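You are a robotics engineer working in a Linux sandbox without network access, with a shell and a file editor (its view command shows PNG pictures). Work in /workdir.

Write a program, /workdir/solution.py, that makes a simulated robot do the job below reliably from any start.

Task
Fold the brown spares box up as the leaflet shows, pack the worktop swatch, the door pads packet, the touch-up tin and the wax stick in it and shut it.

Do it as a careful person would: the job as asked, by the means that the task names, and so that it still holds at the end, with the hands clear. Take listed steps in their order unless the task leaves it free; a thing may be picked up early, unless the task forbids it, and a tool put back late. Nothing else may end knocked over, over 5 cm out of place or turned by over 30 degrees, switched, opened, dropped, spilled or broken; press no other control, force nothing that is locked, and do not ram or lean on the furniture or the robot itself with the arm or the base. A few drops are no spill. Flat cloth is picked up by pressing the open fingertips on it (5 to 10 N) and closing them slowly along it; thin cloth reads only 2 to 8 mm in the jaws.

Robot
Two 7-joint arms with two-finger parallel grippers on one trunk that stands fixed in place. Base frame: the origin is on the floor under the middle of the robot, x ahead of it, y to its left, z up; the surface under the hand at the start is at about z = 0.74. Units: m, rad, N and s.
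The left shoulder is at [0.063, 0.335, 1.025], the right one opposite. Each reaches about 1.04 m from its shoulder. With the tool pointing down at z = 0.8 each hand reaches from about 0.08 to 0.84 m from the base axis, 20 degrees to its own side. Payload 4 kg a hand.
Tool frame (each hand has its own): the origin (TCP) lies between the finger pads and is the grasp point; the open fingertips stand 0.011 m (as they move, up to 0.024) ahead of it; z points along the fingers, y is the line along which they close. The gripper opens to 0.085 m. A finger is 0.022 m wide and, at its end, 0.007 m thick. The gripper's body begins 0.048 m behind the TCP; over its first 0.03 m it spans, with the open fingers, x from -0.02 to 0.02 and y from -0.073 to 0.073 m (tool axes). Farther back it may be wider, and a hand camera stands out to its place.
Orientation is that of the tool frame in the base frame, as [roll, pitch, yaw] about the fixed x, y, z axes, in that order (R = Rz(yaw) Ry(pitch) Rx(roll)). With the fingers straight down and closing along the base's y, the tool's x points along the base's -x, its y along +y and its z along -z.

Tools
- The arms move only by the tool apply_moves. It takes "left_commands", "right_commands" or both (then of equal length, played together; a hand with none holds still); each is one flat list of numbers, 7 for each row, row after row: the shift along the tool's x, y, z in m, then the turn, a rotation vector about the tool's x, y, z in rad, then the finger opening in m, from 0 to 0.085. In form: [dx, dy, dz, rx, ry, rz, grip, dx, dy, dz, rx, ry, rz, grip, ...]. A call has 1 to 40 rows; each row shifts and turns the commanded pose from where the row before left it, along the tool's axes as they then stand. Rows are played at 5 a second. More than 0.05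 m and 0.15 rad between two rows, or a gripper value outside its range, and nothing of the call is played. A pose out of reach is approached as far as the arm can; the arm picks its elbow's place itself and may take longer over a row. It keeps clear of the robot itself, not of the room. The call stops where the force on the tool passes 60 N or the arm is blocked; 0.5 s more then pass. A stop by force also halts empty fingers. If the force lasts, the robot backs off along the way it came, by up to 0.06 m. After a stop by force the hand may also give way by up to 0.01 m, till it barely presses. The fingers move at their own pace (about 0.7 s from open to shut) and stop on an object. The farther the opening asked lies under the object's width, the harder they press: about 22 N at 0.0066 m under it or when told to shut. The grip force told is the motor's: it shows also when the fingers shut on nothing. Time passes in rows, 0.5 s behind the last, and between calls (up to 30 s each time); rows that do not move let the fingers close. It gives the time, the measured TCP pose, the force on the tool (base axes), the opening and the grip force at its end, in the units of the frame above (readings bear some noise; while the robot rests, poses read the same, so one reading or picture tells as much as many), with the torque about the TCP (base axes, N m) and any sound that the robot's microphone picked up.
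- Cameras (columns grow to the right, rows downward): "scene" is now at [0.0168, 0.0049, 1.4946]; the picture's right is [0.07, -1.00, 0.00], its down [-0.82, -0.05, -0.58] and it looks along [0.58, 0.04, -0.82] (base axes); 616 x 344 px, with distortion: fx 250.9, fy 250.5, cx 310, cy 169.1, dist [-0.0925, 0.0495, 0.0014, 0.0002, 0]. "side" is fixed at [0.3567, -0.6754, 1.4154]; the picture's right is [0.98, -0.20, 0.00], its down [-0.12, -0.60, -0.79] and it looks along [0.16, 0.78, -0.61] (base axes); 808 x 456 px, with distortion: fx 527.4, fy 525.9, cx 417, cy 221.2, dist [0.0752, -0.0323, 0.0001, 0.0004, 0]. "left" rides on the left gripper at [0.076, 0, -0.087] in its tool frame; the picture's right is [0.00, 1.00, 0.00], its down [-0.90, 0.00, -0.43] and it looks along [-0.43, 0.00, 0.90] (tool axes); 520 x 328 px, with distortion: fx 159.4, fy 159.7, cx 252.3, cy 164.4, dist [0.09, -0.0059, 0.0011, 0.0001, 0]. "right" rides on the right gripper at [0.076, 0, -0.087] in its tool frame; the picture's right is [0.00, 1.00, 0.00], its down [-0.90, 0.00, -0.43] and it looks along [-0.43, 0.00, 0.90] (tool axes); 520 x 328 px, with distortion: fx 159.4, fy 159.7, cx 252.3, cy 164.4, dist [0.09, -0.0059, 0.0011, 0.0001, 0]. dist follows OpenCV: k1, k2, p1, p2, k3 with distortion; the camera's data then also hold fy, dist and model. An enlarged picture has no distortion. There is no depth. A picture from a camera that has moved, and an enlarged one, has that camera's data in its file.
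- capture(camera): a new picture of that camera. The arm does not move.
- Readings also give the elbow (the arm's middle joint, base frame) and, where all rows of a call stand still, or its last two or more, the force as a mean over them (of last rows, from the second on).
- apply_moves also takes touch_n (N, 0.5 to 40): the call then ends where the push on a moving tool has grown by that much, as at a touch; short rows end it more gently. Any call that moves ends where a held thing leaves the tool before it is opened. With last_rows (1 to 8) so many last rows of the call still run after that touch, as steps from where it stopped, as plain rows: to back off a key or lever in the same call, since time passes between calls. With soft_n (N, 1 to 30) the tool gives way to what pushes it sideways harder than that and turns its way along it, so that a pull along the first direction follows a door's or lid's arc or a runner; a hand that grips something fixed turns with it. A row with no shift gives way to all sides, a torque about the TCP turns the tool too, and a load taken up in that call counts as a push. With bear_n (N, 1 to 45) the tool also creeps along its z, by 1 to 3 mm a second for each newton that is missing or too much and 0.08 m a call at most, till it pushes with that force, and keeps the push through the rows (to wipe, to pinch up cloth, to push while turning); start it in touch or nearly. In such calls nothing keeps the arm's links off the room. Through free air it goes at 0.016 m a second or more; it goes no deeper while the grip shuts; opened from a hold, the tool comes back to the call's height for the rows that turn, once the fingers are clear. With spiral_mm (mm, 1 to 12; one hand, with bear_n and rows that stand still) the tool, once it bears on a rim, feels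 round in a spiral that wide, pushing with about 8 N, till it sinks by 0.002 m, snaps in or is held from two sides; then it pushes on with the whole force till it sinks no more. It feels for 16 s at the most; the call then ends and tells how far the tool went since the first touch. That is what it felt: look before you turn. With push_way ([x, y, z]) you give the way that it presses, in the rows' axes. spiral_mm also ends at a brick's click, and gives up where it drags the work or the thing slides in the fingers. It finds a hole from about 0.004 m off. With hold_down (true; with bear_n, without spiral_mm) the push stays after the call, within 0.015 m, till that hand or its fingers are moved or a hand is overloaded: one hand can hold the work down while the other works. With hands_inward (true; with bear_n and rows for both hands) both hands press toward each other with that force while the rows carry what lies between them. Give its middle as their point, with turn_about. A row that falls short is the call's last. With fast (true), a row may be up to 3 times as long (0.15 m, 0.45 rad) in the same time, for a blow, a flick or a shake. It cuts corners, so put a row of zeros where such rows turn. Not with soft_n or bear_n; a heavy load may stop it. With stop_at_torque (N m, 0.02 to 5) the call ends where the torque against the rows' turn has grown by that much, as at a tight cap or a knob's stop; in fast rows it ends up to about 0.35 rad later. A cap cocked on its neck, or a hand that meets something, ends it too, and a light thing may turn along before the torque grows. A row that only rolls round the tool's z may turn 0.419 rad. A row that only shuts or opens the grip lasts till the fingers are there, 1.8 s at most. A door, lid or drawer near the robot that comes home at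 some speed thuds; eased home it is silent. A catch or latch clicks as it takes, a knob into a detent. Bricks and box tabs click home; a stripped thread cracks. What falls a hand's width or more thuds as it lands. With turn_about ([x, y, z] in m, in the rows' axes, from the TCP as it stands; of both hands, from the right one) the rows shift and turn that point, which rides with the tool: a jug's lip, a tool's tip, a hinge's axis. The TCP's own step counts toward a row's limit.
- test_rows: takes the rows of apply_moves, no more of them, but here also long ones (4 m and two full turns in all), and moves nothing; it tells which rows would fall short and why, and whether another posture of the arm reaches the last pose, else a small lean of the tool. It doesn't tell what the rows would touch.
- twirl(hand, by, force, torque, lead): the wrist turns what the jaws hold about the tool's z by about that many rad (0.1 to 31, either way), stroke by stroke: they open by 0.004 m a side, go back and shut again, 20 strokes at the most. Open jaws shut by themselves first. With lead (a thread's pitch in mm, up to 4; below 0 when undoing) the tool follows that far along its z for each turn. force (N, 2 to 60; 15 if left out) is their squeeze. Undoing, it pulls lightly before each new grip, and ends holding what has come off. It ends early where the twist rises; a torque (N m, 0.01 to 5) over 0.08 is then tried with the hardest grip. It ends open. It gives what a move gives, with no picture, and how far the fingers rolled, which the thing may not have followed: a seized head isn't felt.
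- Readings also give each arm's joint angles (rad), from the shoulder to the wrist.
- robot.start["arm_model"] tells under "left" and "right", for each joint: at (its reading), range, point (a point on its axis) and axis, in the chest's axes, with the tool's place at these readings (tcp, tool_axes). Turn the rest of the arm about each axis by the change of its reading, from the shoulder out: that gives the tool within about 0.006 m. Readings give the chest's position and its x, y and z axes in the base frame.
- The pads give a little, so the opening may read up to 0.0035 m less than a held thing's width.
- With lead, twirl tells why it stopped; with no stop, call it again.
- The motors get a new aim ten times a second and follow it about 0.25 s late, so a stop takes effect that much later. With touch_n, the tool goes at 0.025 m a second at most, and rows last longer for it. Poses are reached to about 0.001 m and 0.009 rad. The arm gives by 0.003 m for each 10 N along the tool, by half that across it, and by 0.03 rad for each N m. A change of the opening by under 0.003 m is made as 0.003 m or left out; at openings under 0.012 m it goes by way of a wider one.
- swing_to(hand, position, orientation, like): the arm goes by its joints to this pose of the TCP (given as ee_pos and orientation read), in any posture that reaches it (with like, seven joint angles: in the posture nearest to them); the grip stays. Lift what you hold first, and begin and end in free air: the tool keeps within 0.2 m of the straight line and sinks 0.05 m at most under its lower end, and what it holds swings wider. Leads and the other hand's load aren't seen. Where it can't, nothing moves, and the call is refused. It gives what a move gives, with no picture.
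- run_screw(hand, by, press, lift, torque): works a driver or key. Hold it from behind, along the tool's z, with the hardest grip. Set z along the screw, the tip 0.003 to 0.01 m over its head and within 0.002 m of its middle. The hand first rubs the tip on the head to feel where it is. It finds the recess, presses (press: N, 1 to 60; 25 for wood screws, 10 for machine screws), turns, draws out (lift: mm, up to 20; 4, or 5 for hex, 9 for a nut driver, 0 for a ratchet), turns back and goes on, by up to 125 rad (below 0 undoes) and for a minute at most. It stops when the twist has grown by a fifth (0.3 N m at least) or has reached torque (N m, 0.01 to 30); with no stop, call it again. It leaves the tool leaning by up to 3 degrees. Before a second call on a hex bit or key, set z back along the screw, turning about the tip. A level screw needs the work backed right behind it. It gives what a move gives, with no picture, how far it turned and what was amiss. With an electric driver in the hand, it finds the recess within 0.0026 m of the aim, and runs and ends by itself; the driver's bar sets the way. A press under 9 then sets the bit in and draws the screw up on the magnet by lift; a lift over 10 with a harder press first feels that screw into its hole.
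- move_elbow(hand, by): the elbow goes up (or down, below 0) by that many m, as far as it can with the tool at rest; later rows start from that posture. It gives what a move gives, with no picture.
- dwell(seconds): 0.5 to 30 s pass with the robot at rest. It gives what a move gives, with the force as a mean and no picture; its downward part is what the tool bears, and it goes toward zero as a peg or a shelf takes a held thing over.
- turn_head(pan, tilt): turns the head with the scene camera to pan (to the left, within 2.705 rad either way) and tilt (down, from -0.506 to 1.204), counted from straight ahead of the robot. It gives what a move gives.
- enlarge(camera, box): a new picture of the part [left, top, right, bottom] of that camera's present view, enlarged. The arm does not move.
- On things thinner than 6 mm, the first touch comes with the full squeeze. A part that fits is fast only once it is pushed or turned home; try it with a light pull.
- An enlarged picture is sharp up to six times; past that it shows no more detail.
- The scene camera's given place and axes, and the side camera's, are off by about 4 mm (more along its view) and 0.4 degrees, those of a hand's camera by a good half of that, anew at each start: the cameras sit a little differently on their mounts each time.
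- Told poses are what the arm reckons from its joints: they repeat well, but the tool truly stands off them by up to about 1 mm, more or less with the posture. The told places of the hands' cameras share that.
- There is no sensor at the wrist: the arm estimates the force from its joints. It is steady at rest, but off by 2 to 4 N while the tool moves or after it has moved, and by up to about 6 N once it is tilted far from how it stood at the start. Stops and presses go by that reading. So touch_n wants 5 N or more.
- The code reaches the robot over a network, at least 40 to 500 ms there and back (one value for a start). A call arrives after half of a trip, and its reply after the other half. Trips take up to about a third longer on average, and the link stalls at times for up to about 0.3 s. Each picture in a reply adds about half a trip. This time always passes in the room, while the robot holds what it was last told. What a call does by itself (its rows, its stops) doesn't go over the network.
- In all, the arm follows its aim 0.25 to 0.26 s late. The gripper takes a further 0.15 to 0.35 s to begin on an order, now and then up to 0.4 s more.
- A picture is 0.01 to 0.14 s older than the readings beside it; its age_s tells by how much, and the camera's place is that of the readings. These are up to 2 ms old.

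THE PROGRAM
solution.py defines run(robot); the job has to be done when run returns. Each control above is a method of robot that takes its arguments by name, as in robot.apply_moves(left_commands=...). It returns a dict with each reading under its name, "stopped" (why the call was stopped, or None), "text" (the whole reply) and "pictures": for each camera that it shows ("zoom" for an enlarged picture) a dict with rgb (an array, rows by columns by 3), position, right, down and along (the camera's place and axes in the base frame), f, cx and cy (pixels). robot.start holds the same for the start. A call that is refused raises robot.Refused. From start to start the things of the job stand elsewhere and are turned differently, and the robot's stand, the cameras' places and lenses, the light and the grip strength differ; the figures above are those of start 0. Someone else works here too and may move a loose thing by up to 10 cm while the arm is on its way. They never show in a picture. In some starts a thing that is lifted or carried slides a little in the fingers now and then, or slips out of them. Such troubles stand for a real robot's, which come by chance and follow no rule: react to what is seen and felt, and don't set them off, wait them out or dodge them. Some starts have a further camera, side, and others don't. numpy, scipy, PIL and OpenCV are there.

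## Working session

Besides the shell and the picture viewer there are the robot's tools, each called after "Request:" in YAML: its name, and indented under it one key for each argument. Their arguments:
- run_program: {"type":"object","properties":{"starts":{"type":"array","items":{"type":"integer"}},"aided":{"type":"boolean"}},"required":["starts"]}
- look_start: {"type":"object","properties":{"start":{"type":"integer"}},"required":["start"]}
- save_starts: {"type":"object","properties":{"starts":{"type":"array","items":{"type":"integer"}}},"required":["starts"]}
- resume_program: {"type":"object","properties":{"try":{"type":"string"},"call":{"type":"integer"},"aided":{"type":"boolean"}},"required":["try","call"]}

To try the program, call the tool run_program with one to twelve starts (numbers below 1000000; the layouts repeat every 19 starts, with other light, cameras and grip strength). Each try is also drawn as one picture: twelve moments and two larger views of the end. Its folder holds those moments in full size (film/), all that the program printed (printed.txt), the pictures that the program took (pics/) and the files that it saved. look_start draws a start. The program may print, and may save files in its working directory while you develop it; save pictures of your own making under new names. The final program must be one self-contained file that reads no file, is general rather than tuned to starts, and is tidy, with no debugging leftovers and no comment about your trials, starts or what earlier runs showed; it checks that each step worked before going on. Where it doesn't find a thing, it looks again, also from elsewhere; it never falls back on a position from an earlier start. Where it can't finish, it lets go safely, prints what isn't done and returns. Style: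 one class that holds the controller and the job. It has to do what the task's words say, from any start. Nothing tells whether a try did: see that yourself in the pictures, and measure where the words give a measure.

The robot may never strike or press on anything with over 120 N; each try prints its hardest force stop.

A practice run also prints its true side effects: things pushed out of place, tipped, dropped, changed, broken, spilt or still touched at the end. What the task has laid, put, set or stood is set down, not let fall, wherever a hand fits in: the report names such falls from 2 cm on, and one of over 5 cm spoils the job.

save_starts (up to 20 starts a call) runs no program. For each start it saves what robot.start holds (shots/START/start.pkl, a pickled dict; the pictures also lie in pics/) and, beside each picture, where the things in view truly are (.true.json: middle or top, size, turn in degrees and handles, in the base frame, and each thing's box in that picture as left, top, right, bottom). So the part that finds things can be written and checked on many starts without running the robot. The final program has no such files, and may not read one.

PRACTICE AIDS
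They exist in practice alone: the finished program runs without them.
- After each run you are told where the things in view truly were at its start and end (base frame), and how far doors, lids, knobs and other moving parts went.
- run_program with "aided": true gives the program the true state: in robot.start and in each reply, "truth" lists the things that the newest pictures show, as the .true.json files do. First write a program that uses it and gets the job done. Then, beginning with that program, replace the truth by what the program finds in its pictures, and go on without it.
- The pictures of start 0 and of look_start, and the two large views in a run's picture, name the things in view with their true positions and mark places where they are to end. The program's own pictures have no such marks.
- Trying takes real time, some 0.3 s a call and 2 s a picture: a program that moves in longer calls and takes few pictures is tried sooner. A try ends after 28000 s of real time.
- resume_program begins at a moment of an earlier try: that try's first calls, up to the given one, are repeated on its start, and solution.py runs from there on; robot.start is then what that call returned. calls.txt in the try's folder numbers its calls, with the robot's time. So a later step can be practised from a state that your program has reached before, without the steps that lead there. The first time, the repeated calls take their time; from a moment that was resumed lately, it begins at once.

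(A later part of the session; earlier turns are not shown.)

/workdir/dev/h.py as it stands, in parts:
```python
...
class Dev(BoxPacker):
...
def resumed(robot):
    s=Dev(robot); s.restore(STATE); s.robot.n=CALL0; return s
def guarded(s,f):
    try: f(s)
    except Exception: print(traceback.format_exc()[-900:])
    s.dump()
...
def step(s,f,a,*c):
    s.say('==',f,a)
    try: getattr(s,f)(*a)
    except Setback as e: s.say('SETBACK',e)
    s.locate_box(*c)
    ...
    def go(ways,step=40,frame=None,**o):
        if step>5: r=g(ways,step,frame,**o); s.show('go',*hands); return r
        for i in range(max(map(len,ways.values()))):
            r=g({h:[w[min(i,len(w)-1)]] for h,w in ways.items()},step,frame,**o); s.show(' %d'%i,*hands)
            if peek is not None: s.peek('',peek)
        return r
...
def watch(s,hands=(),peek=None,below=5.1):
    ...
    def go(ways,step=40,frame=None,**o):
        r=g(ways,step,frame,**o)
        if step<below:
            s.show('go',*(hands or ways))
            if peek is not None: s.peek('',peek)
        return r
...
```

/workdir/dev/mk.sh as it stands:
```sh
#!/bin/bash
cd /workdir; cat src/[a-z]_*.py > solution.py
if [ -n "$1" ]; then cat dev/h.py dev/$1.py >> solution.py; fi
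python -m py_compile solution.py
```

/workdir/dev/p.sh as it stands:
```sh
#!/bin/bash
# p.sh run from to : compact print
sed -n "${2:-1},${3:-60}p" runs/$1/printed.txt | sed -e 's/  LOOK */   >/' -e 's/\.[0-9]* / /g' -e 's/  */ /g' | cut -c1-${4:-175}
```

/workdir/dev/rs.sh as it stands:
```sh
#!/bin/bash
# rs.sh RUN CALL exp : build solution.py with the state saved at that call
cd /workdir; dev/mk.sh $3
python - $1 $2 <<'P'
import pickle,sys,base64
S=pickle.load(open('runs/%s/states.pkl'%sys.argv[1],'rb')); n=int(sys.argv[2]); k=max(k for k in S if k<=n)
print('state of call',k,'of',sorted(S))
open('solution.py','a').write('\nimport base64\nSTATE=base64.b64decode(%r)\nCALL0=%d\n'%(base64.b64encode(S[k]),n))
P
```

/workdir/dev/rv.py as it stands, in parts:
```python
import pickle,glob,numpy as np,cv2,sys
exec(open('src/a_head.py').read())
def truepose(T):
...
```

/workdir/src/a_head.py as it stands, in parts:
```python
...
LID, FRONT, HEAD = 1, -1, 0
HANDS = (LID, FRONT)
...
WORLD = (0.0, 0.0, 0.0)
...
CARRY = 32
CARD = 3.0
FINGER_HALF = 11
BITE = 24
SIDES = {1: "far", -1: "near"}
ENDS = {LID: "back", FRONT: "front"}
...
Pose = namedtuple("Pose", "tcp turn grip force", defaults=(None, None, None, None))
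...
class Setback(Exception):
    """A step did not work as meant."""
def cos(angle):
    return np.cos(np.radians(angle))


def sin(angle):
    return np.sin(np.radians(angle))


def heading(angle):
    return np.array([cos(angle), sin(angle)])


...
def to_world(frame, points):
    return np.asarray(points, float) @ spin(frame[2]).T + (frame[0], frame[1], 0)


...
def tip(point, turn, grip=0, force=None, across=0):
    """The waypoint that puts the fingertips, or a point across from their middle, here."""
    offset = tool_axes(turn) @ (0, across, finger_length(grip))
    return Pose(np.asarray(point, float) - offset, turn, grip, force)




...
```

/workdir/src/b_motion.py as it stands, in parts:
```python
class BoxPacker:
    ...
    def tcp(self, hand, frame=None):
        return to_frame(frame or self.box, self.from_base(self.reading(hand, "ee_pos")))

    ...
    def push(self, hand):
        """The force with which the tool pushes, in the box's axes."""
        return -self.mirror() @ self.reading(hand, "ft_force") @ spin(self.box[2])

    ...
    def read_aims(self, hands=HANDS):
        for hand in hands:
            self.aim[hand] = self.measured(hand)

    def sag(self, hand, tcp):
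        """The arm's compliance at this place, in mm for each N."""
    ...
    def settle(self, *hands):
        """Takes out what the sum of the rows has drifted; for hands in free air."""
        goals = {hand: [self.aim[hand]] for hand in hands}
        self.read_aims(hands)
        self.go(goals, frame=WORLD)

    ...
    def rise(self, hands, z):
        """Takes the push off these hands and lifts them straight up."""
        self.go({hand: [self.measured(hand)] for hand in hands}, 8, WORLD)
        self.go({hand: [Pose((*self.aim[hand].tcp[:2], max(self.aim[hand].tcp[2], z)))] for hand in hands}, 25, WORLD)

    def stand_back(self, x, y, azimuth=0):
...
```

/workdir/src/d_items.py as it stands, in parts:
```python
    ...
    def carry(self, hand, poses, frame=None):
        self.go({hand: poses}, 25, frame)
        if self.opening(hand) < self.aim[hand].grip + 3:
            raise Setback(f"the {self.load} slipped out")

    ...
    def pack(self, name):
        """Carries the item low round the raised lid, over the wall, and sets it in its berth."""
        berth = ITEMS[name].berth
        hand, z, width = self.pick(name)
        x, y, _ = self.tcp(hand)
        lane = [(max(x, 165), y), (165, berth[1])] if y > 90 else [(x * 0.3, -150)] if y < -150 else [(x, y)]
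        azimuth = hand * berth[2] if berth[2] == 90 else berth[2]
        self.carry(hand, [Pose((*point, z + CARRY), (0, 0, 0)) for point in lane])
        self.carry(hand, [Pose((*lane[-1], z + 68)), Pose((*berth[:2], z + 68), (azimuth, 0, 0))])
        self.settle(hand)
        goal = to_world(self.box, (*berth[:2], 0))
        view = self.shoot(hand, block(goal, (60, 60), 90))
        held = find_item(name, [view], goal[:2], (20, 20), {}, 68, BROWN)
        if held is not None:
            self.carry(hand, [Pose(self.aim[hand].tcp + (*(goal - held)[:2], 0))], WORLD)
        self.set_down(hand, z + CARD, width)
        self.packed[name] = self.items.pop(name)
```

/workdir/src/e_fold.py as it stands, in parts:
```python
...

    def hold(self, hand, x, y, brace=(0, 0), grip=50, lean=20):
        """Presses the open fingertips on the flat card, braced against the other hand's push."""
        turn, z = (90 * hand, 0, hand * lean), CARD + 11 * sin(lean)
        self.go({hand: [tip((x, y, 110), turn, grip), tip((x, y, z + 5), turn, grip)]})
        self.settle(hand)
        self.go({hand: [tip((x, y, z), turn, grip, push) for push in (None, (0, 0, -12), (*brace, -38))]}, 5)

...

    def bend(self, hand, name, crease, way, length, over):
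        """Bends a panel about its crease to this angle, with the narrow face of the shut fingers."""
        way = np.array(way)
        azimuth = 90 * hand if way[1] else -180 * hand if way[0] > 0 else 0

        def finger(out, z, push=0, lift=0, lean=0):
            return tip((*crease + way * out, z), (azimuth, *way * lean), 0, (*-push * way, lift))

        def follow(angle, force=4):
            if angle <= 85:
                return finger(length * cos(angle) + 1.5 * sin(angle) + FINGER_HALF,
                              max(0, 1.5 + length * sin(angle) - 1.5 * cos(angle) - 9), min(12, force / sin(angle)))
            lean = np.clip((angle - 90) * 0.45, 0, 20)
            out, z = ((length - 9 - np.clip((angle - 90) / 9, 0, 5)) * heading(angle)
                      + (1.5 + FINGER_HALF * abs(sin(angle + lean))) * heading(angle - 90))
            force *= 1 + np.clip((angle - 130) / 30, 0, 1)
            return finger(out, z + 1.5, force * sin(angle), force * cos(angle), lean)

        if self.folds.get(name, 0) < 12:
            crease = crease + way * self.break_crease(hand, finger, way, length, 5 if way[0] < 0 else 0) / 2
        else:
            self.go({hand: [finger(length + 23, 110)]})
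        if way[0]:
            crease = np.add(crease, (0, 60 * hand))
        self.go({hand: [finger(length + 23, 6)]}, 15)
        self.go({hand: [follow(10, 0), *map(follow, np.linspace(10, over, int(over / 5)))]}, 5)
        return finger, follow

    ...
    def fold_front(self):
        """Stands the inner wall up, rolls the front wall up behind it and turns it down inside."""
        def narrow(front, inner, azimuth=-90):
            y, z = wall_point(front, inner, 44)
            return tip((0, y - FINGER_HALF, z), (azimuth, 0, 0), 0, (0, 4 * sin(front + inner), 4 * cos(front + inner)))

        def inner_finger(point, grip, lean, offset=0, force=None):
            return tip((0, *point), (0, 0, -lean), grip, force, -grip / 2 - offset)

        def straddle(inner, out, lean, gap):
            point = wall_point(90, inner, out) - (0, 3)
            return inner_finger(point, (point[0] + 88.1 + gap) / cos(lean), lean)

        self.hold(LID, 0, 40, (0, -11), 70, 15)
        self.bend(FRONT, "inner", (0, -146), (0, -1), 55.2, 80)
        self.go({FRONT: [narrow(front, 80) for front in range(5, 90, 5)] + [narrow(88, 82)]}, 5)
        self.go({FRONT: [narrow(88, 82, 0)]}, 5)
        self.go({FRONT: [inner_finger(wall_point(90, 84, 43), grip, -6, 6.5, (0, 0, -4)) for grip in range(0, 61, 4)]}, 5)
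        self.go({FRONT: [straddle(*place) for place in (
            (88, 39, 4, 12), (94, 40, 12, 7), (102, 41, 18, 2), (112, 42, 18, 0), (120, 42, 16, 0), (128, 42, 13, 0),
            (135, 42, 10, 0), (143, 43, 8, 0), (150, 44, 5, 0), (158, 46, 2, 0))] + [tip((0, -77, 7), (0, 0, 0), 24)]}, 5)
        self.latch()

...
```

```bash
cd /workdir; dev/p.sh 054_start1907 1 30 200; echo; dev/p.sh 054_start1900 1 24 200
```

```text
#13 t18 station [521 -60 0.] [544 -24 25.] [552 -17 26.]
#18 t21 items door [591 306 315 ][-6 -3.8] work [ 706 -351 79 ][-13 -2.8] touc [ 504 -270 -6 ][-9 -2 ] wax [ 776 -144 41 ][-12 -3.8]
 !70 stopped in row 4 (left hand): the force on the tool changed by as much as was asked; the commanded pose now lies on the row's line, as far along as the tool got
#85 t104 box [545 -20 25.8] err [-6 -3 -0.2] est | true 
#94 t117 box [527 -56 4.2] err [-7 -2 -0.8] est | true 
#104 t130 box [522 -59 1.4] err [-9 -2 -0.6] est | true 
#122 t145 box [533 -57 1.8] err [ 1 -0 -0.2] est | true 
#122 t145 == fold_side (1,)
#143 t200 box [526 -59 -1 ] err [ 2 -0 -0 ] est fs=83 | true fbe=-10 ffe=-10 fs=82
#143 t200 == fold_side (-1,)
#164 t251 box [534 -58 0.8] err [ 1 -0 -0.2] est ns=-7 | true fbe=-10 ffe=-10 fs=82 ns=12
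#164 t251 == fold_ear (1, 1)
#176 t274 box [535 -60 1.4] err [ 1 -1 0.4] est fbe=84 fs=84 | true fbe=84 ffe=-10 fs=83
#176 t274 == fold_ear (1, -1)
#188 t299 box [536 -58 0.4] err [ 2 -0 0.4] est ffe=83 fs=84 | true fbe=84 ffe=82 fs=83
#188 t299 == fold_ear (-1, 1)
#200 t322 box [535 -58 0.3] err [ 1 -0 0.3] est nbe=7 ns=-5 | true fbe=84 ffe=82 ns=11
#200 t322 == fold_ear (-1, -1)
#212 t344 box [535 -58 0.3] err [ 1 -0 0.3] est nfe=11 ns=-10 | true fbe=84 ffe=82 ns=11
#212 t344 == fold_front ()
#257 t482 box [535 -60 -0.3] err [ 1 -1 -0.3] est front=55 | true fbe=84 ffe=82 fs=82 front=54 inner=78 ns=11 top=11
#257 t482 == fold_wing (1,)
#278 t539 box [536 -58 0.9] err [ 1 -0 -0.1] est fw=98 | true fbe=84 ffe=82 fs=82 fw=97 front=54 inner=78 ns=11 top=11
#278 t539 == fold_wing (-1,)
#299 t590 box [537 -59 -0.6] err [ 1 -0 -0.6] est nw=94 | true fbe=84 ffe=82 fs=82 fw=97 front=54 inner=78 ns=11 nw=94 top=11
#299 t590 == fold_flap ()
#320 t637 box [539 -58 -0.8] err [ 2 -0 0.2] est flap=51 | true fbe=84 ffe=82 fs=82 fw=97 flap=51 front=54 inner=78 ns=11 nw=94 top=11
#320 t637 == raise_back ()
#337 t675 box [538 -58 -0.6] err [ 1 -0 0.4] est back=29 flap=50 lid=-2 | true back=28 fbe=84 ffe=82 fs=82 fw=97 flap=51 front=54 inner=78 ns=11 nw=94 top=11
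#342 t680 items door [603 399 315 ][ 3 -0.8] work [ 709 -383 79 ][0 2.6] touc [ 519 -379 -6 ][5 0.6] wax [ 787 -139 41 ][-1 1.4]

#13 t18 station [467 -60 0.] [624 -80 5.] [621 -84 4.]
#18 t23 items touc [496 369 34 ][1 5 ] work [399 334 101 ][1 4.6] wax [777 345 -4 ][0 5.8] door [410 -21 99 ][2 6.2]
#60 t88 box [623 -82 3.9] err [ 2 1 -0.1] est | true 
#70 t105 box [462 -64 1 ] err [ 1 -0 0 ] est | true 
#88 t122 box [461 -64 1.2] err [ 0 -0 0.2] est | true 
#88 t122 == fold_side (1,)
#109 t180 box [457 -65 -0.8] err [ 1 -0 0.2] est fs=84 | true fbe=-12 ffe=-12 fs=83
#109 t180 == fold_side (-1,)
#130 t232 box [469 -65 1.9] err [ 0 -0 -0.1] est ns=13 | true fbe=-12 ffe=-12 fs=83 ns=13
#130 t232 == fold_ear (1, 1)
#142 t254 box [469 -66 2.6] err [ 0 -0 -0.4] est fbe=81 fs=85 | true fbe=81 ffe=-12 fs=84
#142 t254 == fold_ear (1, -1)
#154 t278 box [469 -65 1.9] err [ 1 -0 -0.1] est ffe=85 fs=84 | true fbe=81 ffe=82 fs=84
#154 t278 == fold_ear (-1, 1)
#166 t301 box [469 -65 1.9] err [ 1 -0 -0.1] est ns=12 | true fbe=81 ffe=82 ns=13
#166 t301 == fold_ear (-1, -1)
#178 t324 box [468 -65 1.9] err [ 0 -0 -0.1] est ns=12 | true fbe=81 ffe=82 ns=13
#178 t324 == fold_front ()
#187 t347 SETBACK the fingers slipped off the card's edge
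#194 t355 box [467 -49 2.1] err [ 0 -0 0.1] est | true fbe=81 ffe=82 fs=84 inner=1 ns=12 top=1
#194 t355 == fold_wing (1,)
#215 t414 box [467 -48 3.7] err [ 0 -0 -0.3] est fw=98 | true fbe=81 ffe=82 fs=84 fw=96 inner=1 ns=12 top=1
#215 t414 == fold_wing (-1,)
#236 t469 box [469 -50 1.2] err [ 0 -0 0.2] est nw=10 | true fbe=81 ffe=82 fs=84 fw=96 inner=1 ns=12 nw=13
```

```bash
cd /workdir
cat > dev/x7.py <<'EOF'
Dev.rough_folds=truefolds
def job(s):
    watch(s,hands=HANDS,peek=0)
    s.hold(LID, 0, 40, (0, -11), 70, 15)
    s.bend(FRONT, "inner", (0, -146), (0, -1), 55.2, 80)
def run(robot): guarded(resumed(robot),job)
EOF
dev/rs.sh 054_start1900 178 x7
```

```text
state of call 178 of [60, 70, 88, 109, 130, 142, 154, 166, 178, 194, 215, 236, 257, 274, 279, 301, 323, 345, 368, 391]
```

Request:
resume_program:
  try: "runs/054_start1900"
  call: 178
  aided: true

```text
start 1900: the program ran to its end; ended at 359 s after 19 calls; force stops 0; side effects: spares box is still touched; spares box inner is still touched; picture: runs/055_start1900/film.png
truly, at the start (base frame, m): brown spares box middle [0.621, -0.084, 0.741], turned 4.0 degrees; worktop swatch middle [0.398, 0.33, 0.75], turned 101.0 degrees; brown spares box inside top [0.62, -0.082, 0.743], turned 4.0 degrees; door pads packet middle [0.408, -0.028, 0.75], turned -81.0 degrees; touch-up tin middle [0.495, 0.364, 0.753], turned -145.0 degrees; wax stick middle [0.777, 0.34, 0.749], turned -5.0 degrees; brown spares box left side middle [0.502, -0.092, 0.741], turned to 0.0 degrees (shut 90.0, open 0.0); brown spares box left back ear middle [0.494, 0.021, 0.741], turned to 0.0 degrees (shut 90.0, open 0.0); brown spares box left front ear middle [0.509, -0.204, 0.741], turned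 to -0.0 degrees (shut 90.0, open 0.0); brown spares box lid flap middle [0.598, 0.243, 0.741], turned to 0.0 degrees (shut 90.0, open 0.0); brown spares box left lid wing middle [0.497, 0.135, 0.741], turned to 0.0 degrees (shut 90.0, open 0.0); brown spares box back wall middle [0.613, 0.03, 0.741], turned to -0.0 degrees (shut 90.0, open 0.0); brown spares box front wall middle [0.628, -0.198, 0.741], turned to -0.0 degrees (shut 90.0, open 0.0); brown spares box wall top middle [0.63, -0.228, 0.741], turned to -0.0 degrees (shut 90.0, open 0.0); brown spares box lid middle [0.605, 0.139, 0.741], turned to 0.0 degrees (shut 90.0, open 0.0); brown spares box inner wall middle [0.632, -0.259, 0.741], turned to -0.0 degrees (shut 90.0, open 0.0)
truly, at the end (base frame, m): brown spares box middle [0.468, -0.035, 0.741], turned 2.0 degrees; worktop swatch middle [0.41, 0.413, 0.75], turned 101.0 degrees; brown spares box inside top [0.467, -0.033, 0.743], turned 2.0 degrees; door pads packet middle [0.591, 0.401, 0.75], turned -81.0 degrees; touch-up tin middle [0.495, 0.364, 0.753], turned -145.0 degrees; wax stick middle [0.777, 0.34, 0.749], turned -5.0 degrees; brown spares box inner wall middle [0.473, -0.201, 0.776], turned to 16.3 degrees (shut 90.0, open 0.0); brown spares box wall top middle [0.472, -0.178, 0.756], turned to 12.8 degrees (shut 90.0, open 0.0); brown spares box back wall middle [0.464, 0.079, 0.742], turned to 0.0 degrees (shut 90.0, open 0.0); brown spares box right side middle [0.562, -0.032, 0.769], turned to 83.8 degrees (shut 90.0, open 0.0); brown spares box front wall middle [0.471, -0.148, 0.748], turned to 13.4 degrees (shut 90.0, open 0.0); brown spares box right back ear middle [0.53, 0.055, 0.772], turned to 80.6 degrees (shut 90.0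, open 0.0); brown spares box left side middle [0.349, -0.038, 0.747], turned to 12.4 degrees (shut 90.0, open 0.0); brown spares box right front ear middle [0.536, -0.12, 0.772], turned to 82.1 degrees (shut 90.0, open 0.0); brown spares box left back ear middle [0.346, 0.074, 0.747], turned to 0.2 degrees (shut 90.0, open 0.0); brown spares box left front ear middle [0.353, -0.151, 0.747], turned to 0.0 degrees (shut 90.0, open 0.0)
truly, parts that move: brown spares box left side turns from 90 (shut) to 0 (open) degrees: 0 at the start, 0 to 32.1 on the way, 12.4 at the end; brown spares box left back ear turns from 90 (shut) to 0 (open) degrees: 0 at the start, 0 to 0.2 on the way, 0.2 at the end; brown spares box left front ear turns from 90 (shut) to 0 (open) degrees: -0 at the start, -0 to 0.1 on the way, 0 at the end; brown spares box lid flap turns from 90 (shut) to 0 (open) degrees: 0 at the start, 0 to 0 on the way, 0 at the end; brown spares box left lid wing turns from 90 (shut) to 0 (open) degrees: 0 at the start, 0 to 0.1 on the way, 0.1 at the end; brown spares box back wall turns from 90 (shut) to 0 (open) degrees: -0 at the start, -0.1 to -0 on the way, 0 at the end; brown spares box front wall turns from 90 (shut) to 0 (open) degrees: -0 at the start, -0 to 13.5 on the way, 13.4 at the end; brown spares box wall top turns from 90 (shut) to 0 (open) degrees: -0 at the start, -0.1 to 13.7 on the way, 12.8 at the end
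#181 t333 go |L [-0.8 44.1 18.8] e[ 5.9  1.5 20.1] F[  3.5 -10.4 -35.9] w75 |F [ -39.6 -189.   234.9] e[-0.8 -0.1  0. ] F[-0.1 -1.1 -1.8] w85
#182 t333   peek  [-0.9  0.8  0.1] fbe=81 ffe=82 fs=84 ns=13
#185 t343 go |L [-0.1 44.4 18.5] e[ 6.6  1.8 19.8] F[  3.7 -10.4 -34.5] w75 |F [  -0.6 -209.3   24.2] e[  0.2 -14.3   1.7] F[ 1.2 24.3 -6.3] w0
#186 t343   peek  [0.1 2.8 0.1] fbe=81 ffe=82 fs=84 ns=13
#187 t344 go |L [ 0.  44.6 18.4] e[ 6.8  2.  19.7] F[  3.6 -10.8 -34.4] w75 |F [  -0.5 -208.9   24.2] e[  0.2 -16.8   1.7] F[ 1.3 27.8 -6.1] w0
#188 t344   peek  [0.1 2.8 0.1] fbe=81 ffe=82 fs=84 ns=13
#189 t345 go |L [ 0.  44.9 18.4] e[ 6.8  2.3 19.7] F[  3.6 -11.1 -34.5] w75 |F [  -0.3 -208.4   24.1] e[  0.4 -16.7   1.6] F[ 1.5 27.8 -5.8] w0
#190 t345   peek  [0.1 2.8 0.1] fbe=81 ffe=82 fs=84 ns=13
#191 t348 go |L [ 2.3 45.1 17.2] e[ 9.   2.5 18.5] F[  1.1  -9.9 -31.5] w76 |F [  -1.2 -198.2   53.4] e[  0.2 -14.4   3.4] F[  1.2  24.4 -10.3] w0
#192 t348   peek  [0.1 5.8 0.1] fbe=81 ffe=82 fs=84 inner=18 ns=12 top=14
#193 t352 go |L [ 3.7 43.1 15.8] e[10.4  0.5 17.1] F[ -2.5  -5.1 -26.2] w76 |F [  -0.3 -220.3   33.5] e[-0.3  0.6 -0.5] F[ 1.7 -1.6 -1.8] w0
#194 t352   peek  [0.1 5.8 0.1] fbe=81 ffe=82 fs=84 inner=5 ns=12
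#196 t359 go |L [-4.3 43.6  2.3] e[2.4 1.  3.6] F[ 0.4 -2.  -7.8] w77 |F [  -0.6 -165.8   70.6] e[-0.6 -2.3 -0.1] F[ 0.9  3.6 -0.6] w0
#197 t359   peek  [-0.9 30.8  0.1] fbe=81 ffe=82 fs=84 front=14 inner=16 ns=12 top=13
```

```bash
cd /workdir; dev/p.sh 053_start1907 1 40 200; sed -n '1,/^def under/p' dev/st.py
```

```text
#133 t163 == fold_side (1,)
#136 t171 go |L [-18 35 26 ] e[ 0 -6 23.6] F[ 7 -1 -35.3] w53
#137 t171 peek [-1 0 0.1] 
#140 t183 go |F [153 -2 23.9] e[14 -2 10 ] F[-20 -2 -6.1] w0
#141 t183 peek [-3 -0 -0.9] 
#142 t184 go |F [151 -4 23.8] e[16 -4 9.9] F[-24 -1 -6.2] w0
#143 t184 peek [-4 -0 -0.9] 
#144 t185 go |F [149 -5 23.7] e[16 -4 9.7] F[-25 -1 -6.1] w0
#145 t185 peek [-6 -0 -1.9] 
#146 t188 go |F [140 -6 52.2] e[16 -5 11.7] F[-24 1 -6.6] w0
#147 t188 peek [-8 -0 -1.9] fs=31
#148 t192 go |F [162 -0 33.8] e[-0 -0 -0.2] F[ 0 -1 -0.6] w0
#149 t192 peek [-7 -0 -1.9] fs=11
#151 t201 go |F [ 63 -60 49.2] e[5 0 8.2] F[ -7 -2 -11.7] w0
#152 t201 peek [-7 -1 -1.9] fbe=-16 ffe=-16 fs=143
#161 t220 box [523 -61 -0.4] err [ 2 -0 -0.4] est fs=84 | true fbe=-10 ffe=-10 fs=83
#161 t220 == fold_wing (1,)
#164 t228 go |F [ 1 173 24.9] e[ 1 6 25.7] F[ 5 0 -34.8] w52
#165 t228 peek [-2 0 0.4] fbe=-10 fs=83
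#168 t241 go |L [141 210 24.9] e[14 0 10.5] F[-22 2 -7.5] w0
#169 t241 peek [-2 0 0.4] fbe=-10 fs=83
#170 t242 go |L [138 212 25 ] e[15 2 10.6] F[-24 0 -6.6] w0
#171 t242 peek [-2 0 0.4] fbe=-10 fs=83
#172 t243 go |L [137 213 25.3] e[17 3 10.8] F[-24 -0 -6.5] w0
#173 t243 peek [-2 0 1.4] fbe=-10 fs=83
#174 t246 go |L [128 215 48.2] e[15 4 11 ] F[-23 -2 -7.5] w0
#175 t246 peek [-2 1 1.4] fbe=-10 fs=83 fw=30
#176 t251 go |L [151 209 34.8] e[ 0 -0 0.8] F[ 0 -0 1.1] w0
#177 t251 peek [-2 1 1.4] fbe=-10 fs=83 fw=12
#179 t261 go |L [ 58 268 34.7] e[ 1 -1 4.4] F[-0 0 -7.8] w0
#180 t261 peek [-2 1 2.4] fbe=-10 fs=83 fw=161
#189 t280 box [522 -60 1.4] err [ 1 -0 0.4] est fw=93 | true fbe=-10 ffe=-10 fs=82 fw=93
AZS={'L':90,'F':-90}; SG={'L':1,'F':-1}
def hold(s,k,x,y,w=50,n=30,lean=20,push=(0,0)):
    o=(AZS[k],0,SG[k]*lean); z=3+11*sn(lean)
    s.go(**{k:[tip((x,y,100),o,w),tip((x,y,z+5),o,w)]}); s.settle(k)
    s.go(**{k:[tip((x,y,z),o,w),tip((x,y,z),o,w,f=(0,0,-12)),tip((x,y,z),o,w,f=(*push,-n))]},step=5); s.show('hold',k)
    s.held=(k,tip((x,y,z),o,w))
def up(s,k,z=110):
    p,o,w,_=s.held[1]; s.go(**{k:[(p,o,w),(p+(0,0,8),o,w)]},step=8); s.go(**{k:((p[0],p[1],z),None,None)})
def bite(s,k,wp,E,u,n=15):
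    """push the fingertips on a flat edge with n newtons; gives where the edge is, from E"""
    s.go(**{k:[wp(E+14,100),wp(E+14,8)]}); s.settle(k)
    x=E; s.go(**{k:[wp(E+10,1),wp(E,1),wp(E,1,3,0),wp(E,0,4,-3),wp(x,0,n,-1)]},step=2.5)
    for i in range(2):
        d=(s.pos(k)-wp(x,0)[0])[:2]@u
        if d>-1.5: break
        x+=max(-5,d-1); s.go(**{k:[wp(x,0,n,-1)]},step=2.5)
    s.show('bite'); return x+(s.pos(k)-wp(x,0)[0])[:2]@u-E
def crease(s,k,hinge,u,L,over,shift=(0,0)):
    u=np.array(u,float); hinge=np.array(hinge,float); az=-2*AZS[k] if u[0] else AZS[k]
    def wp(x,z,n=0,v=0,lean=0): return tip((*(hinge+u*x),z),(az,*(u*lean)),0,f=(*(-n*u),v))
    def at(a,f=4,lap=9):
        d=np.array([cs(a),sn(a)]); n=np.array([sn(a),-cs(a)])
        if a<=85: return wp(L*cs(a)+1.5*sn(a)+11,max(0,1.5+L*sn(a)-1.5*cs(a)-lap),min(12,f/max(sn(a),0.1)))
        lean=np.clip((a-90)*0.45,0,20)
        p=(L-lap-5*np.clip((a-90)/45,0,1))*d+(1.5+11*abs(sn(a+lean)))*n
        f*=1+np.clip((a-130)/30,0,1)
        return wp(p[0],p[1]+1.5,f*sn(a),f*cs(a),lean)
    def edge(a,n): return wp(L*cs(a)+11,L*sn(a),n*cs(a),min(3,a/4)-n*sn(a)*0.5)
    E=L+11
    du=bite(s,k,wp,E,u); hinge=hinge+u*du
    s.go(**{k:[edge(a,14) for a in (4,8,12,16,20,24,28,32)]},step=5); s.show('broke du=%.1f'%du); s.look()
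    s.go(**{k:[edge(22,8),edge(12,0),wp(E+12,8)]},step=3); s.look('rel')
    hinge=hinge+shift
    s.go(**{k:[wp(E+12,6)]},step=15)
    s.go(**{k:[at(10,0),at(10)]+[at(a) for a in np.linspace(16,over,32)]},step=5); s.show('over')
    s.r.dwell(seconds=3); s.look('held')
    s.go(**{k:[at(a,0) for a in np.arange(over,min(70,over-55),-10)]+[wp(70 if over<100 else 45,45),wp(70 if over<100 else 45,100)]},step=10)
    s.relocate('rel')
def sides(s):
    for sx in (1,-1):
        hold(s,'L',-20*sx,45,push=(3*sx,0)); crease(s,'F',(sx*91.6,-10),(sx,0),55,152,(0,-35)); up(s,'L')
def wings(s):
    s.go(L=tip((0,300,120),90,0),F=tip((0,100,120),(-90,0,-20),50)); s.go(L=tip((0,300,120),-180,0))
    hold(s,'F',0,164)
    for sx in (1,-1): crease(s,'L',(sx*87,218),(sx,0),48,163,(0,40))
    s.go(L=tip((-60,340,120),-180,0)); s.go(L=tip((-60,340,120),90,0))
    crease(s,'L',(0,304.7),(0,1),47.3,88); up(s,'F')
def ears(s,sx,k,over=158):
    """k folds its own end's ear on side sx while the other hand grips that side"""
    h='F' if k=='L' else 'L'; sy=1 if k=='L' else -1
    A=84; ho=(-90*sy,sx*(90-A),-sy*15); o=(90*sy,sx*(90-A),sy*10)
    def onside(u,y,r):
        return (sx*(91.6+r*cs(A)-u*sn(A)),y,1.5+r*sn(A)+u*cs(A))
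    def at(a,r=27,d=42):
        return tip(onside(d*sn(a)-14.5*cs(a),sy*(83.3+d*cs(a)+14.5*sn(a)),r),o,0)
    s.go(**{h:[tip(onside(0,-sy*62,85),ho,45),tip(onside(0,-sy*50,28),ho,45)],k:[at(-35,85),at(-35)]},step=25)
    s.go(**{h:[tip(onside(0,-sy*50,28),ho,0)]*4}); None
    s.go(**{k:[at(a) for a in np.arange(-20,over+1,(over+20)/16)]},step=10); None
    s.go(**{k:[at(a) for a in np.arange(over-15,50,-15)]+[at(55,85)]},step=15)
    s.go(**{h:[(None,None,40)]*3+[tip(onside(0,-sy*62,85),ho,45)]},step=20); s.relocate('rel')
def strip(phi,a,r,out=1.5):
    d=lambda t:np.array([-cs(t),sn(t)])
    return np.array([-86.6,1.5])+55*d(phi)+6.7*d(phi+np.clip(a-12,a/2,90))+r*d(phi+a)+out*d(phi+a-90)
def front(s):
    s.go(L=tip((0,60,120),(90,0,15),70),F=tip((0,-200,120),-90,0))
    hold(s,'L',0,40,70,30,15)
    fy=np.sign(ORI(0)[1,1])
    def fin(p,w=0,lean=0,off=0,f=None): return tip((0,p[0],p[1]),(0,0,-lean),w,0,fy*(w/2+off),f)   # inner finger
    du=bite(s,'F',lambda x,z,n=0,v=0:tip((0,-x,z),-90,0,f=(0,n,v)),212.5,(0,-1),14)
    def nar(p,az=-90,f=None): return tip((0,p[0]-11-du,max(0,p[1])),az,0,f=f)
    def edge(t,f,lap=0.3,k=1): return nar(strip(k*t,2*t,53.2)-(0,lap),f=(0,f*cs(k*t),-f*sn(k*t)))
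    s.go(F=[edge(t,f,k=0.1) for t,f in ((2,13),(4,13),(6,13),(9,12),(12,11),(15,10),(18,9),(21,9))],step=5); s.show('20 du=%.1f'%du); s.look(cam='F')
    s.go(F=[edge(t,f,k=0.1) for t,f in ((17,7),(13,6),(9,3))]+[nar((-211,12))],step=4); s.look('rel',cam='F')
    s.go(F=[nar((-211,1)),nar((-203,0)),edge(3,12,9)],step=4)
    s.go(F=[edge(t,9,9) for t in (5,7,9,12,15,18)]+[edge(t,6,9) for t in (21,24)],step=5); s.show('24'); s.look(cam='F')
    s.go(F=[nar(strip(p,a,44),f=(0,3,0)) for p,a in ((32,48),(40,48),(48,48),(56,50),(64,52))],step=5); s.show('64'); s.look(cam='F')
    s.go(F=[nar(strip(64,52,44),0,f=(0,3,0))],step=5); s.show('twist'); s.look(cam='F')
    def face(phi,a,w=0,lean=0):
        return fin(strip(phi,a,43),w,lean,6.5,(0,4*sn(phi+a),4*cs(phi+a)))
    s.go(F=[face(72,54),face(80,57),face(87,60),face(91,65)],step=5); s.show('65'); s.look(cam='F')
    s.go(F=[face(91,71),face(91,77),face(90,84,0,-6)],step=5); s.show('84'); s.look(cam='F')
    s.go(F=[face(90,84,4*i,-6) for i in range(1,16)],step=5); s.show('open'); s.look(cam='F')
    def both(a,r,lam,gap):
        c=strip(90,a,r)-(0,3)
        return fin(c,(c[0]+88.1+gap)/cs(lam),lam)
    s.go(F=[both(88,39,4,12),both(94,40,12,7),both(102,41,18,2),both(112,42,18,0)],step=5); s.show('112'); s.look(cam='F')
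    s.go(F=[both(120,42,16,0),both(128,42,13,0),both(135,42,10,0)],step=5); s.show('135'); s.look(cam='F')
    s.go(F=[both(143,43,8,0),both(150,44,5,0),both(158,46,2,0),tip((0,-77,7),0,24)],step=5); s.show('165'); s.look(cam='F')
    latch(s)
def latch(s):
    o=(0,-46,0); s.clicks=0
    s.go(F=[tip((25,-80,23),o,24)],step=8,turn=6); s.show('lean'); s.look(cam='F')
    s.go(F=[tip((25,-83.3,20),o,24)]+[tip((25,-83.3,20),o,13)]*4,step=4)
    for n,w in ((38,13),(38,0),(45,0),(45,13),(45,0),(45,13),(45,0)):
        s.press('F',n,8,w=w); s.show('p%d'%n,'F'); s.look(cam='F')
        if s.clicks>1: break
    s.press('F',40,10,w=14); s.show('seat','F'); s.look(cam='F')
    s.go(F=[tip((25,-83.3,20),o,14)],step=6)
    s.go(F=[tip((25,-83.3,22),o,60)]*3+[tip((25,-83.3,90),o,60),tip((0,-100,110),-90,0)],step=15); s.look(cam='F'); up(s,'L'); s.relocate()
def lidpt(b,l,r,out=1.5):
    d=lambda t:np.array([cs(t),sn(t)])
    return np.array([86.6,1.5])+55.1*d(b)+r*d(b+l)+out*d(b+l-90)
def under(rho,th,lean,f=1):
```

```bash
cd /workdir; python - <<'EOF'
import re
p='src/e_fold.py'; s=open(p).read()
a=s.index('    def hold(self'); b=s.index('    def bend(self')
s=s[:a]+'''    def hold(self, hand, x, y, brace=(0, 0), lean=20):
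        """Presses the shut fingers on the flat card, braced against the other hand's push."""
        turn, z = (90 * hand, 0, hand * lean), CARD + FINGER_HALF * sin(lean)
        self.go({hand: [tip((x, y, 110), turn), tip((x, y, z + 5), turn)]})
        self.settle(hand)
        self.go({hand: [tip((x, y, z), turn, 0, push) for push in (None, (0, 0, -12), (*brace, -40))]}, 5)

    def feel_edge(self, hand, pressing, way):
        """Pushes on a panel's edge and takes the box to stand where that edge is felt."""
        for _ in range(3):
            self.go({hand: [pressing]}, 2.5)
            shift = np.clip((self.tcp(hand) - pressing.tcp)[:2] @ way, -5, 5)
            if abs(shift) < 1.5:
                break
            self.box = np.array([*to_world(self.box, (*shift * way, 0))[:2], self.box[2]])

    def break_crease(self, hand, finger, way, length, lap):
        """Pushes on a flat panel's edge and takes it up far enough that it stays clear of the table."""
        def on_edge(angle, push, lift=6):
            force = push * heading(-angle) + lift * heading(90 - angle)
            return finger(edge + length * (cos(angle) - 1), length * sin(angle) - lap, *force)

        edge = length + FINGER_HALF
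        self.go({hand: [finger(edge + 14, 110), finger(edge + 14, 8)]})
        self.settle(hand)
        self.go({hand: [finger(edge + 10, 1 - lap), finger(edge, 1 - lap), finger(edge, 1 - lap, 3), on_edge(0, 5, -5)]}, 2.5)
        self.feel_edge(hand, on_edge(0, 12, -4), way)
        self.go({hand: [on_edge(0, BITE, -4)] * 2}, 2.5)
        self.go({hand: [on_edge(angle, BITE, min(6, angle / 2)) for angle in range(4, 33, 4)]}, 5)
        if self.push(hand)[:2] @ way > -7:
            raise Setback("the fingers slipped off the card's edge")
        self.go({hand: [on_edge(26, 18, 3), on_edge(20, 12, 1), on_edge(15, 0, 0), finger(edge + 12, 10)]}, 3)

'''+s[b:]
s=s.replace('''        if self.folds.get(name, 0) < 12:
            crease = crease + way * self.break_crease(hand, finger, way, length, 5 if way[0] < 0 else 0) / 2
        else:
            self.go({hand: [finger(length + 23, 110)]})
        if way[0]:
            crease = np.add(crease, (0, 60 * hand))
        self.go({hand: [finger(length + 23, 6)]}, 15)
        self.go({hand: [follow(10, 0), *map(follow, np.linspace(10, over, int(over / 5)))]}, 5)
''','''        flat = self.folds.get(name, 0) < 20
        if flat:
            self.break_crease(hand, finger, way, length, 5 if way[0] < 0 else 0)
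        if way[0]:
            crease = np.add(crease, (0, 60 * hand))
        self.go({hand: [finger(length + 23, z) for z in ((6,) if flat else (110, 6))]}, 15)
        self.go({hand: [follow(9, 0)]}, 5)
        if flat:
            self.feel_edge(hand, follow(9), way)
        self.go({hand: list(map(follow, np.linspace(10, over, int(over / 5))))}, 5)
''')
s=s.replace("self.hold(LID, 0, 40, (0, -11), 70, 15)","self.hold(LID, 0, 40, (0, -11), 15)")
open(p,'w').write(s)
p='src/d_items.py'; s=open(p).read()
a=s.index('        lane = [(max'); b=s.index('        self.settle(hand)\n        goal')
s=s[:a]+'''        lane = [(max(x, 165), y), (165, 170), (145, 105)] if y > 130 else [(x * 0.3, -150)] if y < -150 else [(x, y)]
        azimuth = hand * berth[2] if berth[2] == 90 else berth[2]
        self.carry(hand, [Pose((*point, z + CARRY), (0, 0, 0)) for point in lane])
        self.carry(hand, [Pose((*lane[-1], z + 68)), Pose((*berth[:2], z + 68), (azimuth, 0, 0))])
'''+s[b:]
open(p,'w').write(s)
EOF
cat > dev/x7.py <<'EOF'
Dev.rough_folds=truefolds
def job(s):
    watch(s,hands=HANDS,peek=0)
    step(s,'fold_side',(1,),'far side')
    step(s,'fold_side',(-1,),'near side')
def run(robot): guarded(resumed(robot),job)
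EOF
dev/rs.sh 054_start1900 88 x7
```

```text
state of call 88 of [60, 70, 88, 109, 130, 142, 154, 166, 178, 194, 215, 236, 257, 274, 279, 301, 323, 345, 368, 391]
```

Request:
resume_program:
  try: "runs/054_start1900"
  call: 88
  aided: true

```text
start 1900: the program ran to its end; ended at 241 s after 66 calls; force stops 0; side effects: none; picture: runs/056_start1900/film.png
truly, at the start (base frame, m): brown spares box middle [0.621, -0.084, 0.741], turned 4.0 degrees; worktop swatch middle [0.398, 0.33, 0.75], turned 101.0 degrees; brown spares box inside top [0.62, -0.082, 0.743], turned 4.0 degrees; door pads packet middle [0.408, -0.028, 0.75], turned -81.0 degrees; touch-up tin middle [0.495, 0.364, 0.753], turned -145.0 degrees; wax stick middle [0.777, 0.34, 0.749], turned -5.0 degrees; brown spares box left side middle [0.502, -0.092, 0.741], turned to 0.0 degrees (shut 90.0, open 0.0); brown spares box left back ear middle [0.494, 0.021, 0.741], turned to 0.0 degrees (shut 90.0, open 0.0); brown spares box left front ear middle [0.509, -0.204, 0.741], turned to -0.0 degrees (shut 90.0, open 0.0); brown spares box lid flap middle [0.598, 0.243, 0.741], turned to 0.0 degrees (shut 90.0, open 0.0); brown spares box left lid wing middle [0.497, 0.135, 0.741], turned to 0.0 degrees (shut 90.0, open 0.0); brown spares box back wall middle [0.613, 0.03, 0.741], turned to -0.0 degrees (shut 90.0, open 0.0); brown spares box front wall middle [0.628, -0.198, 0.741], turned to -0.0 degrees (shut 90.0, open 0.0); brown spares box wall top middle [0.63, -0.228, 0.741], turned to -0.0 degrees (shut 90.0, open 0.0); brown spares box lid middle [0.605, 0.139, 0.741], turned to 0.0 degrees (shut 90.0, open 0.0); brown spares box inner wall middle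 [0.632, -0.259, 0.741], turned to -0.0 degrees (shut 90.0, open 0.0)
truly, at the end (base frame, m): brown spares box middle [0.464, -0.064, 0.742], turned 1.0 degrees; worktop swatch middle [0.41, 0.413, 0.75], turned 101.0 degrees; brown spares box inside top [0.464, -0.062, 0.743], turned 1.0 degrees; door pads packet middle [0.591, 0.401, 0.75], turned -81.0 degrees; touch-up tin middle [0.495, 0.364, 0.753], turned -145.0 degrees; wax stick middle [0.777, 0.34, 0.749], turned -5.0 degrees; brown spares box left front ear middle [0.364, -0.177, 0.768], turned to -19.5 degrees (shut 90.0, open 0.0); brown spares box lid flap middle [0.456, 0.264, 0.742], turned to 0.0 degrees (shut 90.0, open 0.0); brown spares box inner wall middle [0.468, -0.239, 0.742], turned to -0.0 degrees (shut 90.0, open 0.0); brown spares box wall top middle [0.468, -0.209, 0.742], turned to -0.0 degrees (shut 90.0, open 0.0); brown spares box front wall middle [0.467, -0.178, 0.742], turned to 0.0 degrees (shut 90.0, open 0.0); brown spares box lid middle [0.459, 0.16, 0.741], turned to -0.0 degrees (shut 90.0, open 0.0); brown spares box right front ear middle [0.571, -0.172, 0.768], turned to -21.2 degrees (shut 90.0, open 0.0); brown spares box left lid wing middle [0.35, 0.16, 0.742], turned to 0.1 degrees (shut 90.0, open 0.0); brown spares box right lid wing middle [0.567, 0.166, 0.742], turned to 0.1 degrees (shut 90.0, open 0.0); brown spares box left side middle [0.371, -0.066, 0.769], turned to 85.9 degrees (shut 90.0, open 0.0)
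truly, parts that move: brown spares box left side turns from 90 (shut) to 0 (open) degrees: 0 at the start, -0.1 to 150.6 on the way, 85.9 at the end; brown spares box left back ear turns from 90 (shut) to 0 (open) degrees: 0 at the start, -42.9 to 0.2 on the way, -19.5 at the end; brown spares box left front ear turns from 90 (shut) to 0 (open) degrees: -0 at the start, -43 to 0.1 on the way, -19.5 at the end; brown spares box lid flap turns from 90 (shut) to 0 (open) degrees: 0 at the start, 0 to 0 on the way, 0 at the end; brown spares box left lid wing turns from 90 (shut) to 0 (open) degrees: 0 at the start, 0 to 0.1 on the way, 0.1 at the end; brown spares box back wall turns from 90 (shut) to 0 (open) degrees: -0 at the start, -0 to -0 on the way, -0 at the end; brown spares box front wall turns from 90 (shut) to 0 (open) degrees: -0 at the start, -0 to -0 on the way, 0 at the end; brown spares box wall top turns from 90 (shut) to 0 (open) degrees: -0 at the start, -0 to -0 on the way, -0 at the end
 -4.3  -1.8] w0
#111 t159   peek  [ 2.4  0.7 -1.2] fs=12
#112 t166 go |L [-13.8  37.1  28.4] e[ 0.  -5.8 22.4] F[ 11.1  -0.9 -37.1] w0 |F [ 68.7 -59.6  49.9] e[7.3 1.  8.3] F[ -9.2  -0.5 -11.6] w0
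#113 t166   peek  [ 2.4  0.7 -1.2] fbe=-26 ffe=-26 fs=147
#121 t184 box [461.2 -64.3  -0.4] err [ 1.2 -0.3 -0.4] est fs=87 | true fbe=-21 ffe=-21 fs=86
#121 t184 == fold_side (-1,)
#124 t192 go |L [19.1 36.4 28.4] e[14.6 -6.3 27.8] F[ -3.1   0.6 -40.5] w0 |F [ -34.8 -189.6  236.1] e[-0.3  1.1  1.1] F[ 2.8 -1.1 -0.8] w85
#125 t192   peek  [-1.2  1.3  0.4] fbe=-21 ffe=-21 fs=86
#128 t200 go |L [18.9 36.4 28.4] e[14.4 -6.3 27.8] F[ -3.1   0.8 -40.2] w0 |F [-158.4    0.1   18.9] e[-3.9  0.7  1.6] F[12.1 -0.5 -5. ] w0
#129 t200   peek  [-1.2  0.3  0.4] fbe=-21 ffe=-21 fs=86
#130 t201 go |L [18.9 36.4 28.4] e[14.4 -6.3 27.8] F[ -3.3   0.8 -40.2] w0 |F [-158.1   -0.    18.6] e[-8.7  0.5  0.1] F[18.  -1.2 -4.4] w0
#131 t201   peek  [-1.2  0.3  0.4] fbe=-21 ffe=-21 fs=86
#132 t204 go |L [20.9 36.9 28.3] e[16.4 -5.8 27.7] F[ -6.8   0.4 -39.2] w0 |F [-154.1   -2.4   18.7] e[-13.3  -1.9  -1.1] F[25.2  0.1 -3.9] w0
#133 t204   peek  [2.8 1.3 1.4] fbe=-21 ffe=-21 fs=86
#134 t206 go |L [21.8 36.8 28.5] e[17.3 -5.9 27.9] F[ -7.7   0.4 -38.8] w0 |F [-145.4   -2.5   48.2] e[-12.2  -1.6   0.8] F[22.7  0.6 -8.5] w0
#135 t206   peek  [3.8 1.3 1.4] fbe=-21 ffe=-21 fs=86 ns=32
#136 t210 go |L [21.8 36.9 28.5] e[17.3 -5.8 27.9] F[ -7.1   0.2 -39.5] w0 |F [-168.7    0.5   34.9] e[0.9 0.5 0.9] F[ 1.2  0.5 -0.7] w0
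#137 t210   peek  [3.8 1.3 1.4] fbe=-21 ffe=-21 fs=86 ns=13
#139 t214 go |L [21.6 36.9 28.5] e[17.1 -5.8 27.9] F[ -6.7   0.1 -39.7] w0 |F [-156.1  -59.    25.1] e[1.1 1.  1.1] F[1.8 0.  0.4] w0
#140 t214   peek  [2.8 1.3 1.4] fbe=-21 ffe=-21 fs=86 ns=13
#141 t216 go |L [21.5 36.8 28.5] e[17.  -5.9 27.9] F[ -6.8   0.3 -39.4] w0 |F [-151.5  -60.1   25.7] e[-3.  -0.1  0.4] F[ 6.8 -1.  -1.3] w0
#142 t216   peek  [2.8 1.3 1.4] fbe=-21 ffe=-21 fs=86 ns=13
#143 t217 go |L [16.5 36.8 28.5] e[17.  -5.9 27.9] F[ -7.    0.3 -39.2] w0 |F [-156.1  -60.3   25.6] e[-7.6 -0.3  0.3] F[15.4 -1.4 -3.3] w0
#144 t217   peek  [-2.2  1.3  1.4] fbe=-21 ffe=-21 fs=86 ns=13
#145 t224 go |L [16.3 36.8 28.5] e[16.8 -5.9 27.9] F[ -6.7   0.1 -39.8] w0 |F [-66.2 -59.7  50.5] e[-2.6  0.9  7. ] F[ 11.5  -0.9 -14.2] w0
#146 t224   peek  [-2.2  0.3  1.4] fbe=-21 ffe=-21 fs=86 nbe=-29 nfe=-29 ns=148
#154 t240 box [464.9 -64.4   1.4] err [ 0.9 -0.4  0.4] est ns=86 | true fbe=-21 ffe=-21 fs=86 nbe=-20 nfe=-20 ns=86
```

```bash
cd /workdir; dev/p.sh 056_start1900 1 22 200
```

```text
#88 t122 == fold_side (1,)
#91 t130 go |L [-18 37 28.3] e[-0 -5 22.3] F[ 11 -0 -36.3] w0 |F [ -36 -189 235.3] e[-1 -0 0.5] F[ 0 -0 0.8] w85
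#92 t130 peek [-0 0 -0.2] 
#95 t141 go |L [-18 36 28.3] e[ 0 -6 22.3] F[ 10 -0 -35.9] w0 |F [156 -0 23.8] e[4 0 4.8] F[-4 -2 -3.5] w0
#96 t141 peek [-0 0 -0.2] 
#97 t142 go |L [-18 36 28.3] e[ 0 -6 22.3] F[ 10 -0 -36.2] w0 |F [156 -0 24 ] e[8 0 6 ] F[-10 -2 -3.2] w0
#98 t142 peek [-0 0 -0.2] 
#99 t144 go |L [-18 37 28.5] e[-0 -5 22.5] F[ 11 -1 -37.7] w0 |F [154 -2 24.2] e[14 -1 9.3] F[-21 -1 -5.1] w0
#100 t144 peek [-2 0 -1.2] 
#101 t147 go |L [-19 37 28.4] e[-0 -5 22.4] F[ 12 -1 -38.1] w0 |F [145 -2 52.1] e[15 -2 10.4] F[-21 -1 -6.1] w0
#102 t147 peek [-2 0 -1.2] fs=30
#103 t151 go |L [-19 37 28.4] e[-0 -5 22.4] F[ 12 -1 -37.5] w0 |F [170 -0 34.8] e[ 0 -0 0.8] F[ 1 -0 -1.1] w0
#104 t151 peek [-2 0 -1.2] fs=12
#106 t155 go |L [-19 37 28.4] e[-0 -5 22.4] F[ 11 -1 -37.3] w0 |F [158 -59 23.9] e[ 0 0 -0.1] F[ 1 -2 -0.5] w0
#107 t155 peek [-2 0 -1.2] fs=12
#108 t157 go |L [-19 37 28.4] e[-0 -5 22.4] F[ 11 -1 -37.2] w0 |F [152 -59 24.1] e[3 1 3.1] F[-4 -3 -4.5] w0
#109 t157 peek [-2 0 -1.2] fs=12
#110 t159 go |L [-14 37 28.4] e[-0 -5 22.4] F[ 11 -1 -37.5] w0 |F [156 -59 24.2] e[8 0 3.2] F[-11 -4 -1.8] w0
#111 t159 peek [ 2 0 -1.2] fs=12
#112 t166 go |L [-13 37 28.4] e[ 0 -5 22.4] F[ 11 -0 -37.1] w0 |F [ 68 -59 49.9] e[7 1 8.3] F[ -9 -0 -11.6] w0
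#113 t166 peek [ 2 0 -1.2] fbe=-26 ffe=-26 fs=147
#121 t184 box [461 -64 -0.4] err [ 1 -0 -0.4] est fs=87 | true fbe=-21 ffe=-21 fs=86
```

```bash
cd /workdir; python - <<'EOF'
p='src/e_fold.py'; s=open(p).read()
s=s.replace("shift = np.clip((self.tcp(hand) - pressing.tcp)[:2] @ way, -5, 5)","shift = np.clip((self.tcp(hand) - pressing.tcp)[:2] @ way + PAD_GIVE, -5, 5)")
open(p,'w').write(s)
p='src/a_head.py'; s=open(p).read()
s=s.replace("FINGER_HALF = 11\n","FINGER_HALF = 11\nPAD_GIVE = 1.5\n")
open(p,'w').write(s)
p='src/b_motion.py'; s=open(p).read()
s=s.replace('''        self.go({hand: [Pose((*self.aim[hand].tcp[:2], max(self.aim[hand].tcp[2], z)))] for hand in hands}, 25, WORLD)
''','''        for hand in hands:
            pass
        self.go({hand: [Pose((*self.aim[hand].tcp[:2], max(self.aim[hand].tcp[2], z)))] for hand in hands}, 25, WORLD)
''').replace('''        for hand in hands:
            pass
''','')
open(p,'w').write(s)
EOF
dev/mk.sh x6
```

```text
(no output)
```

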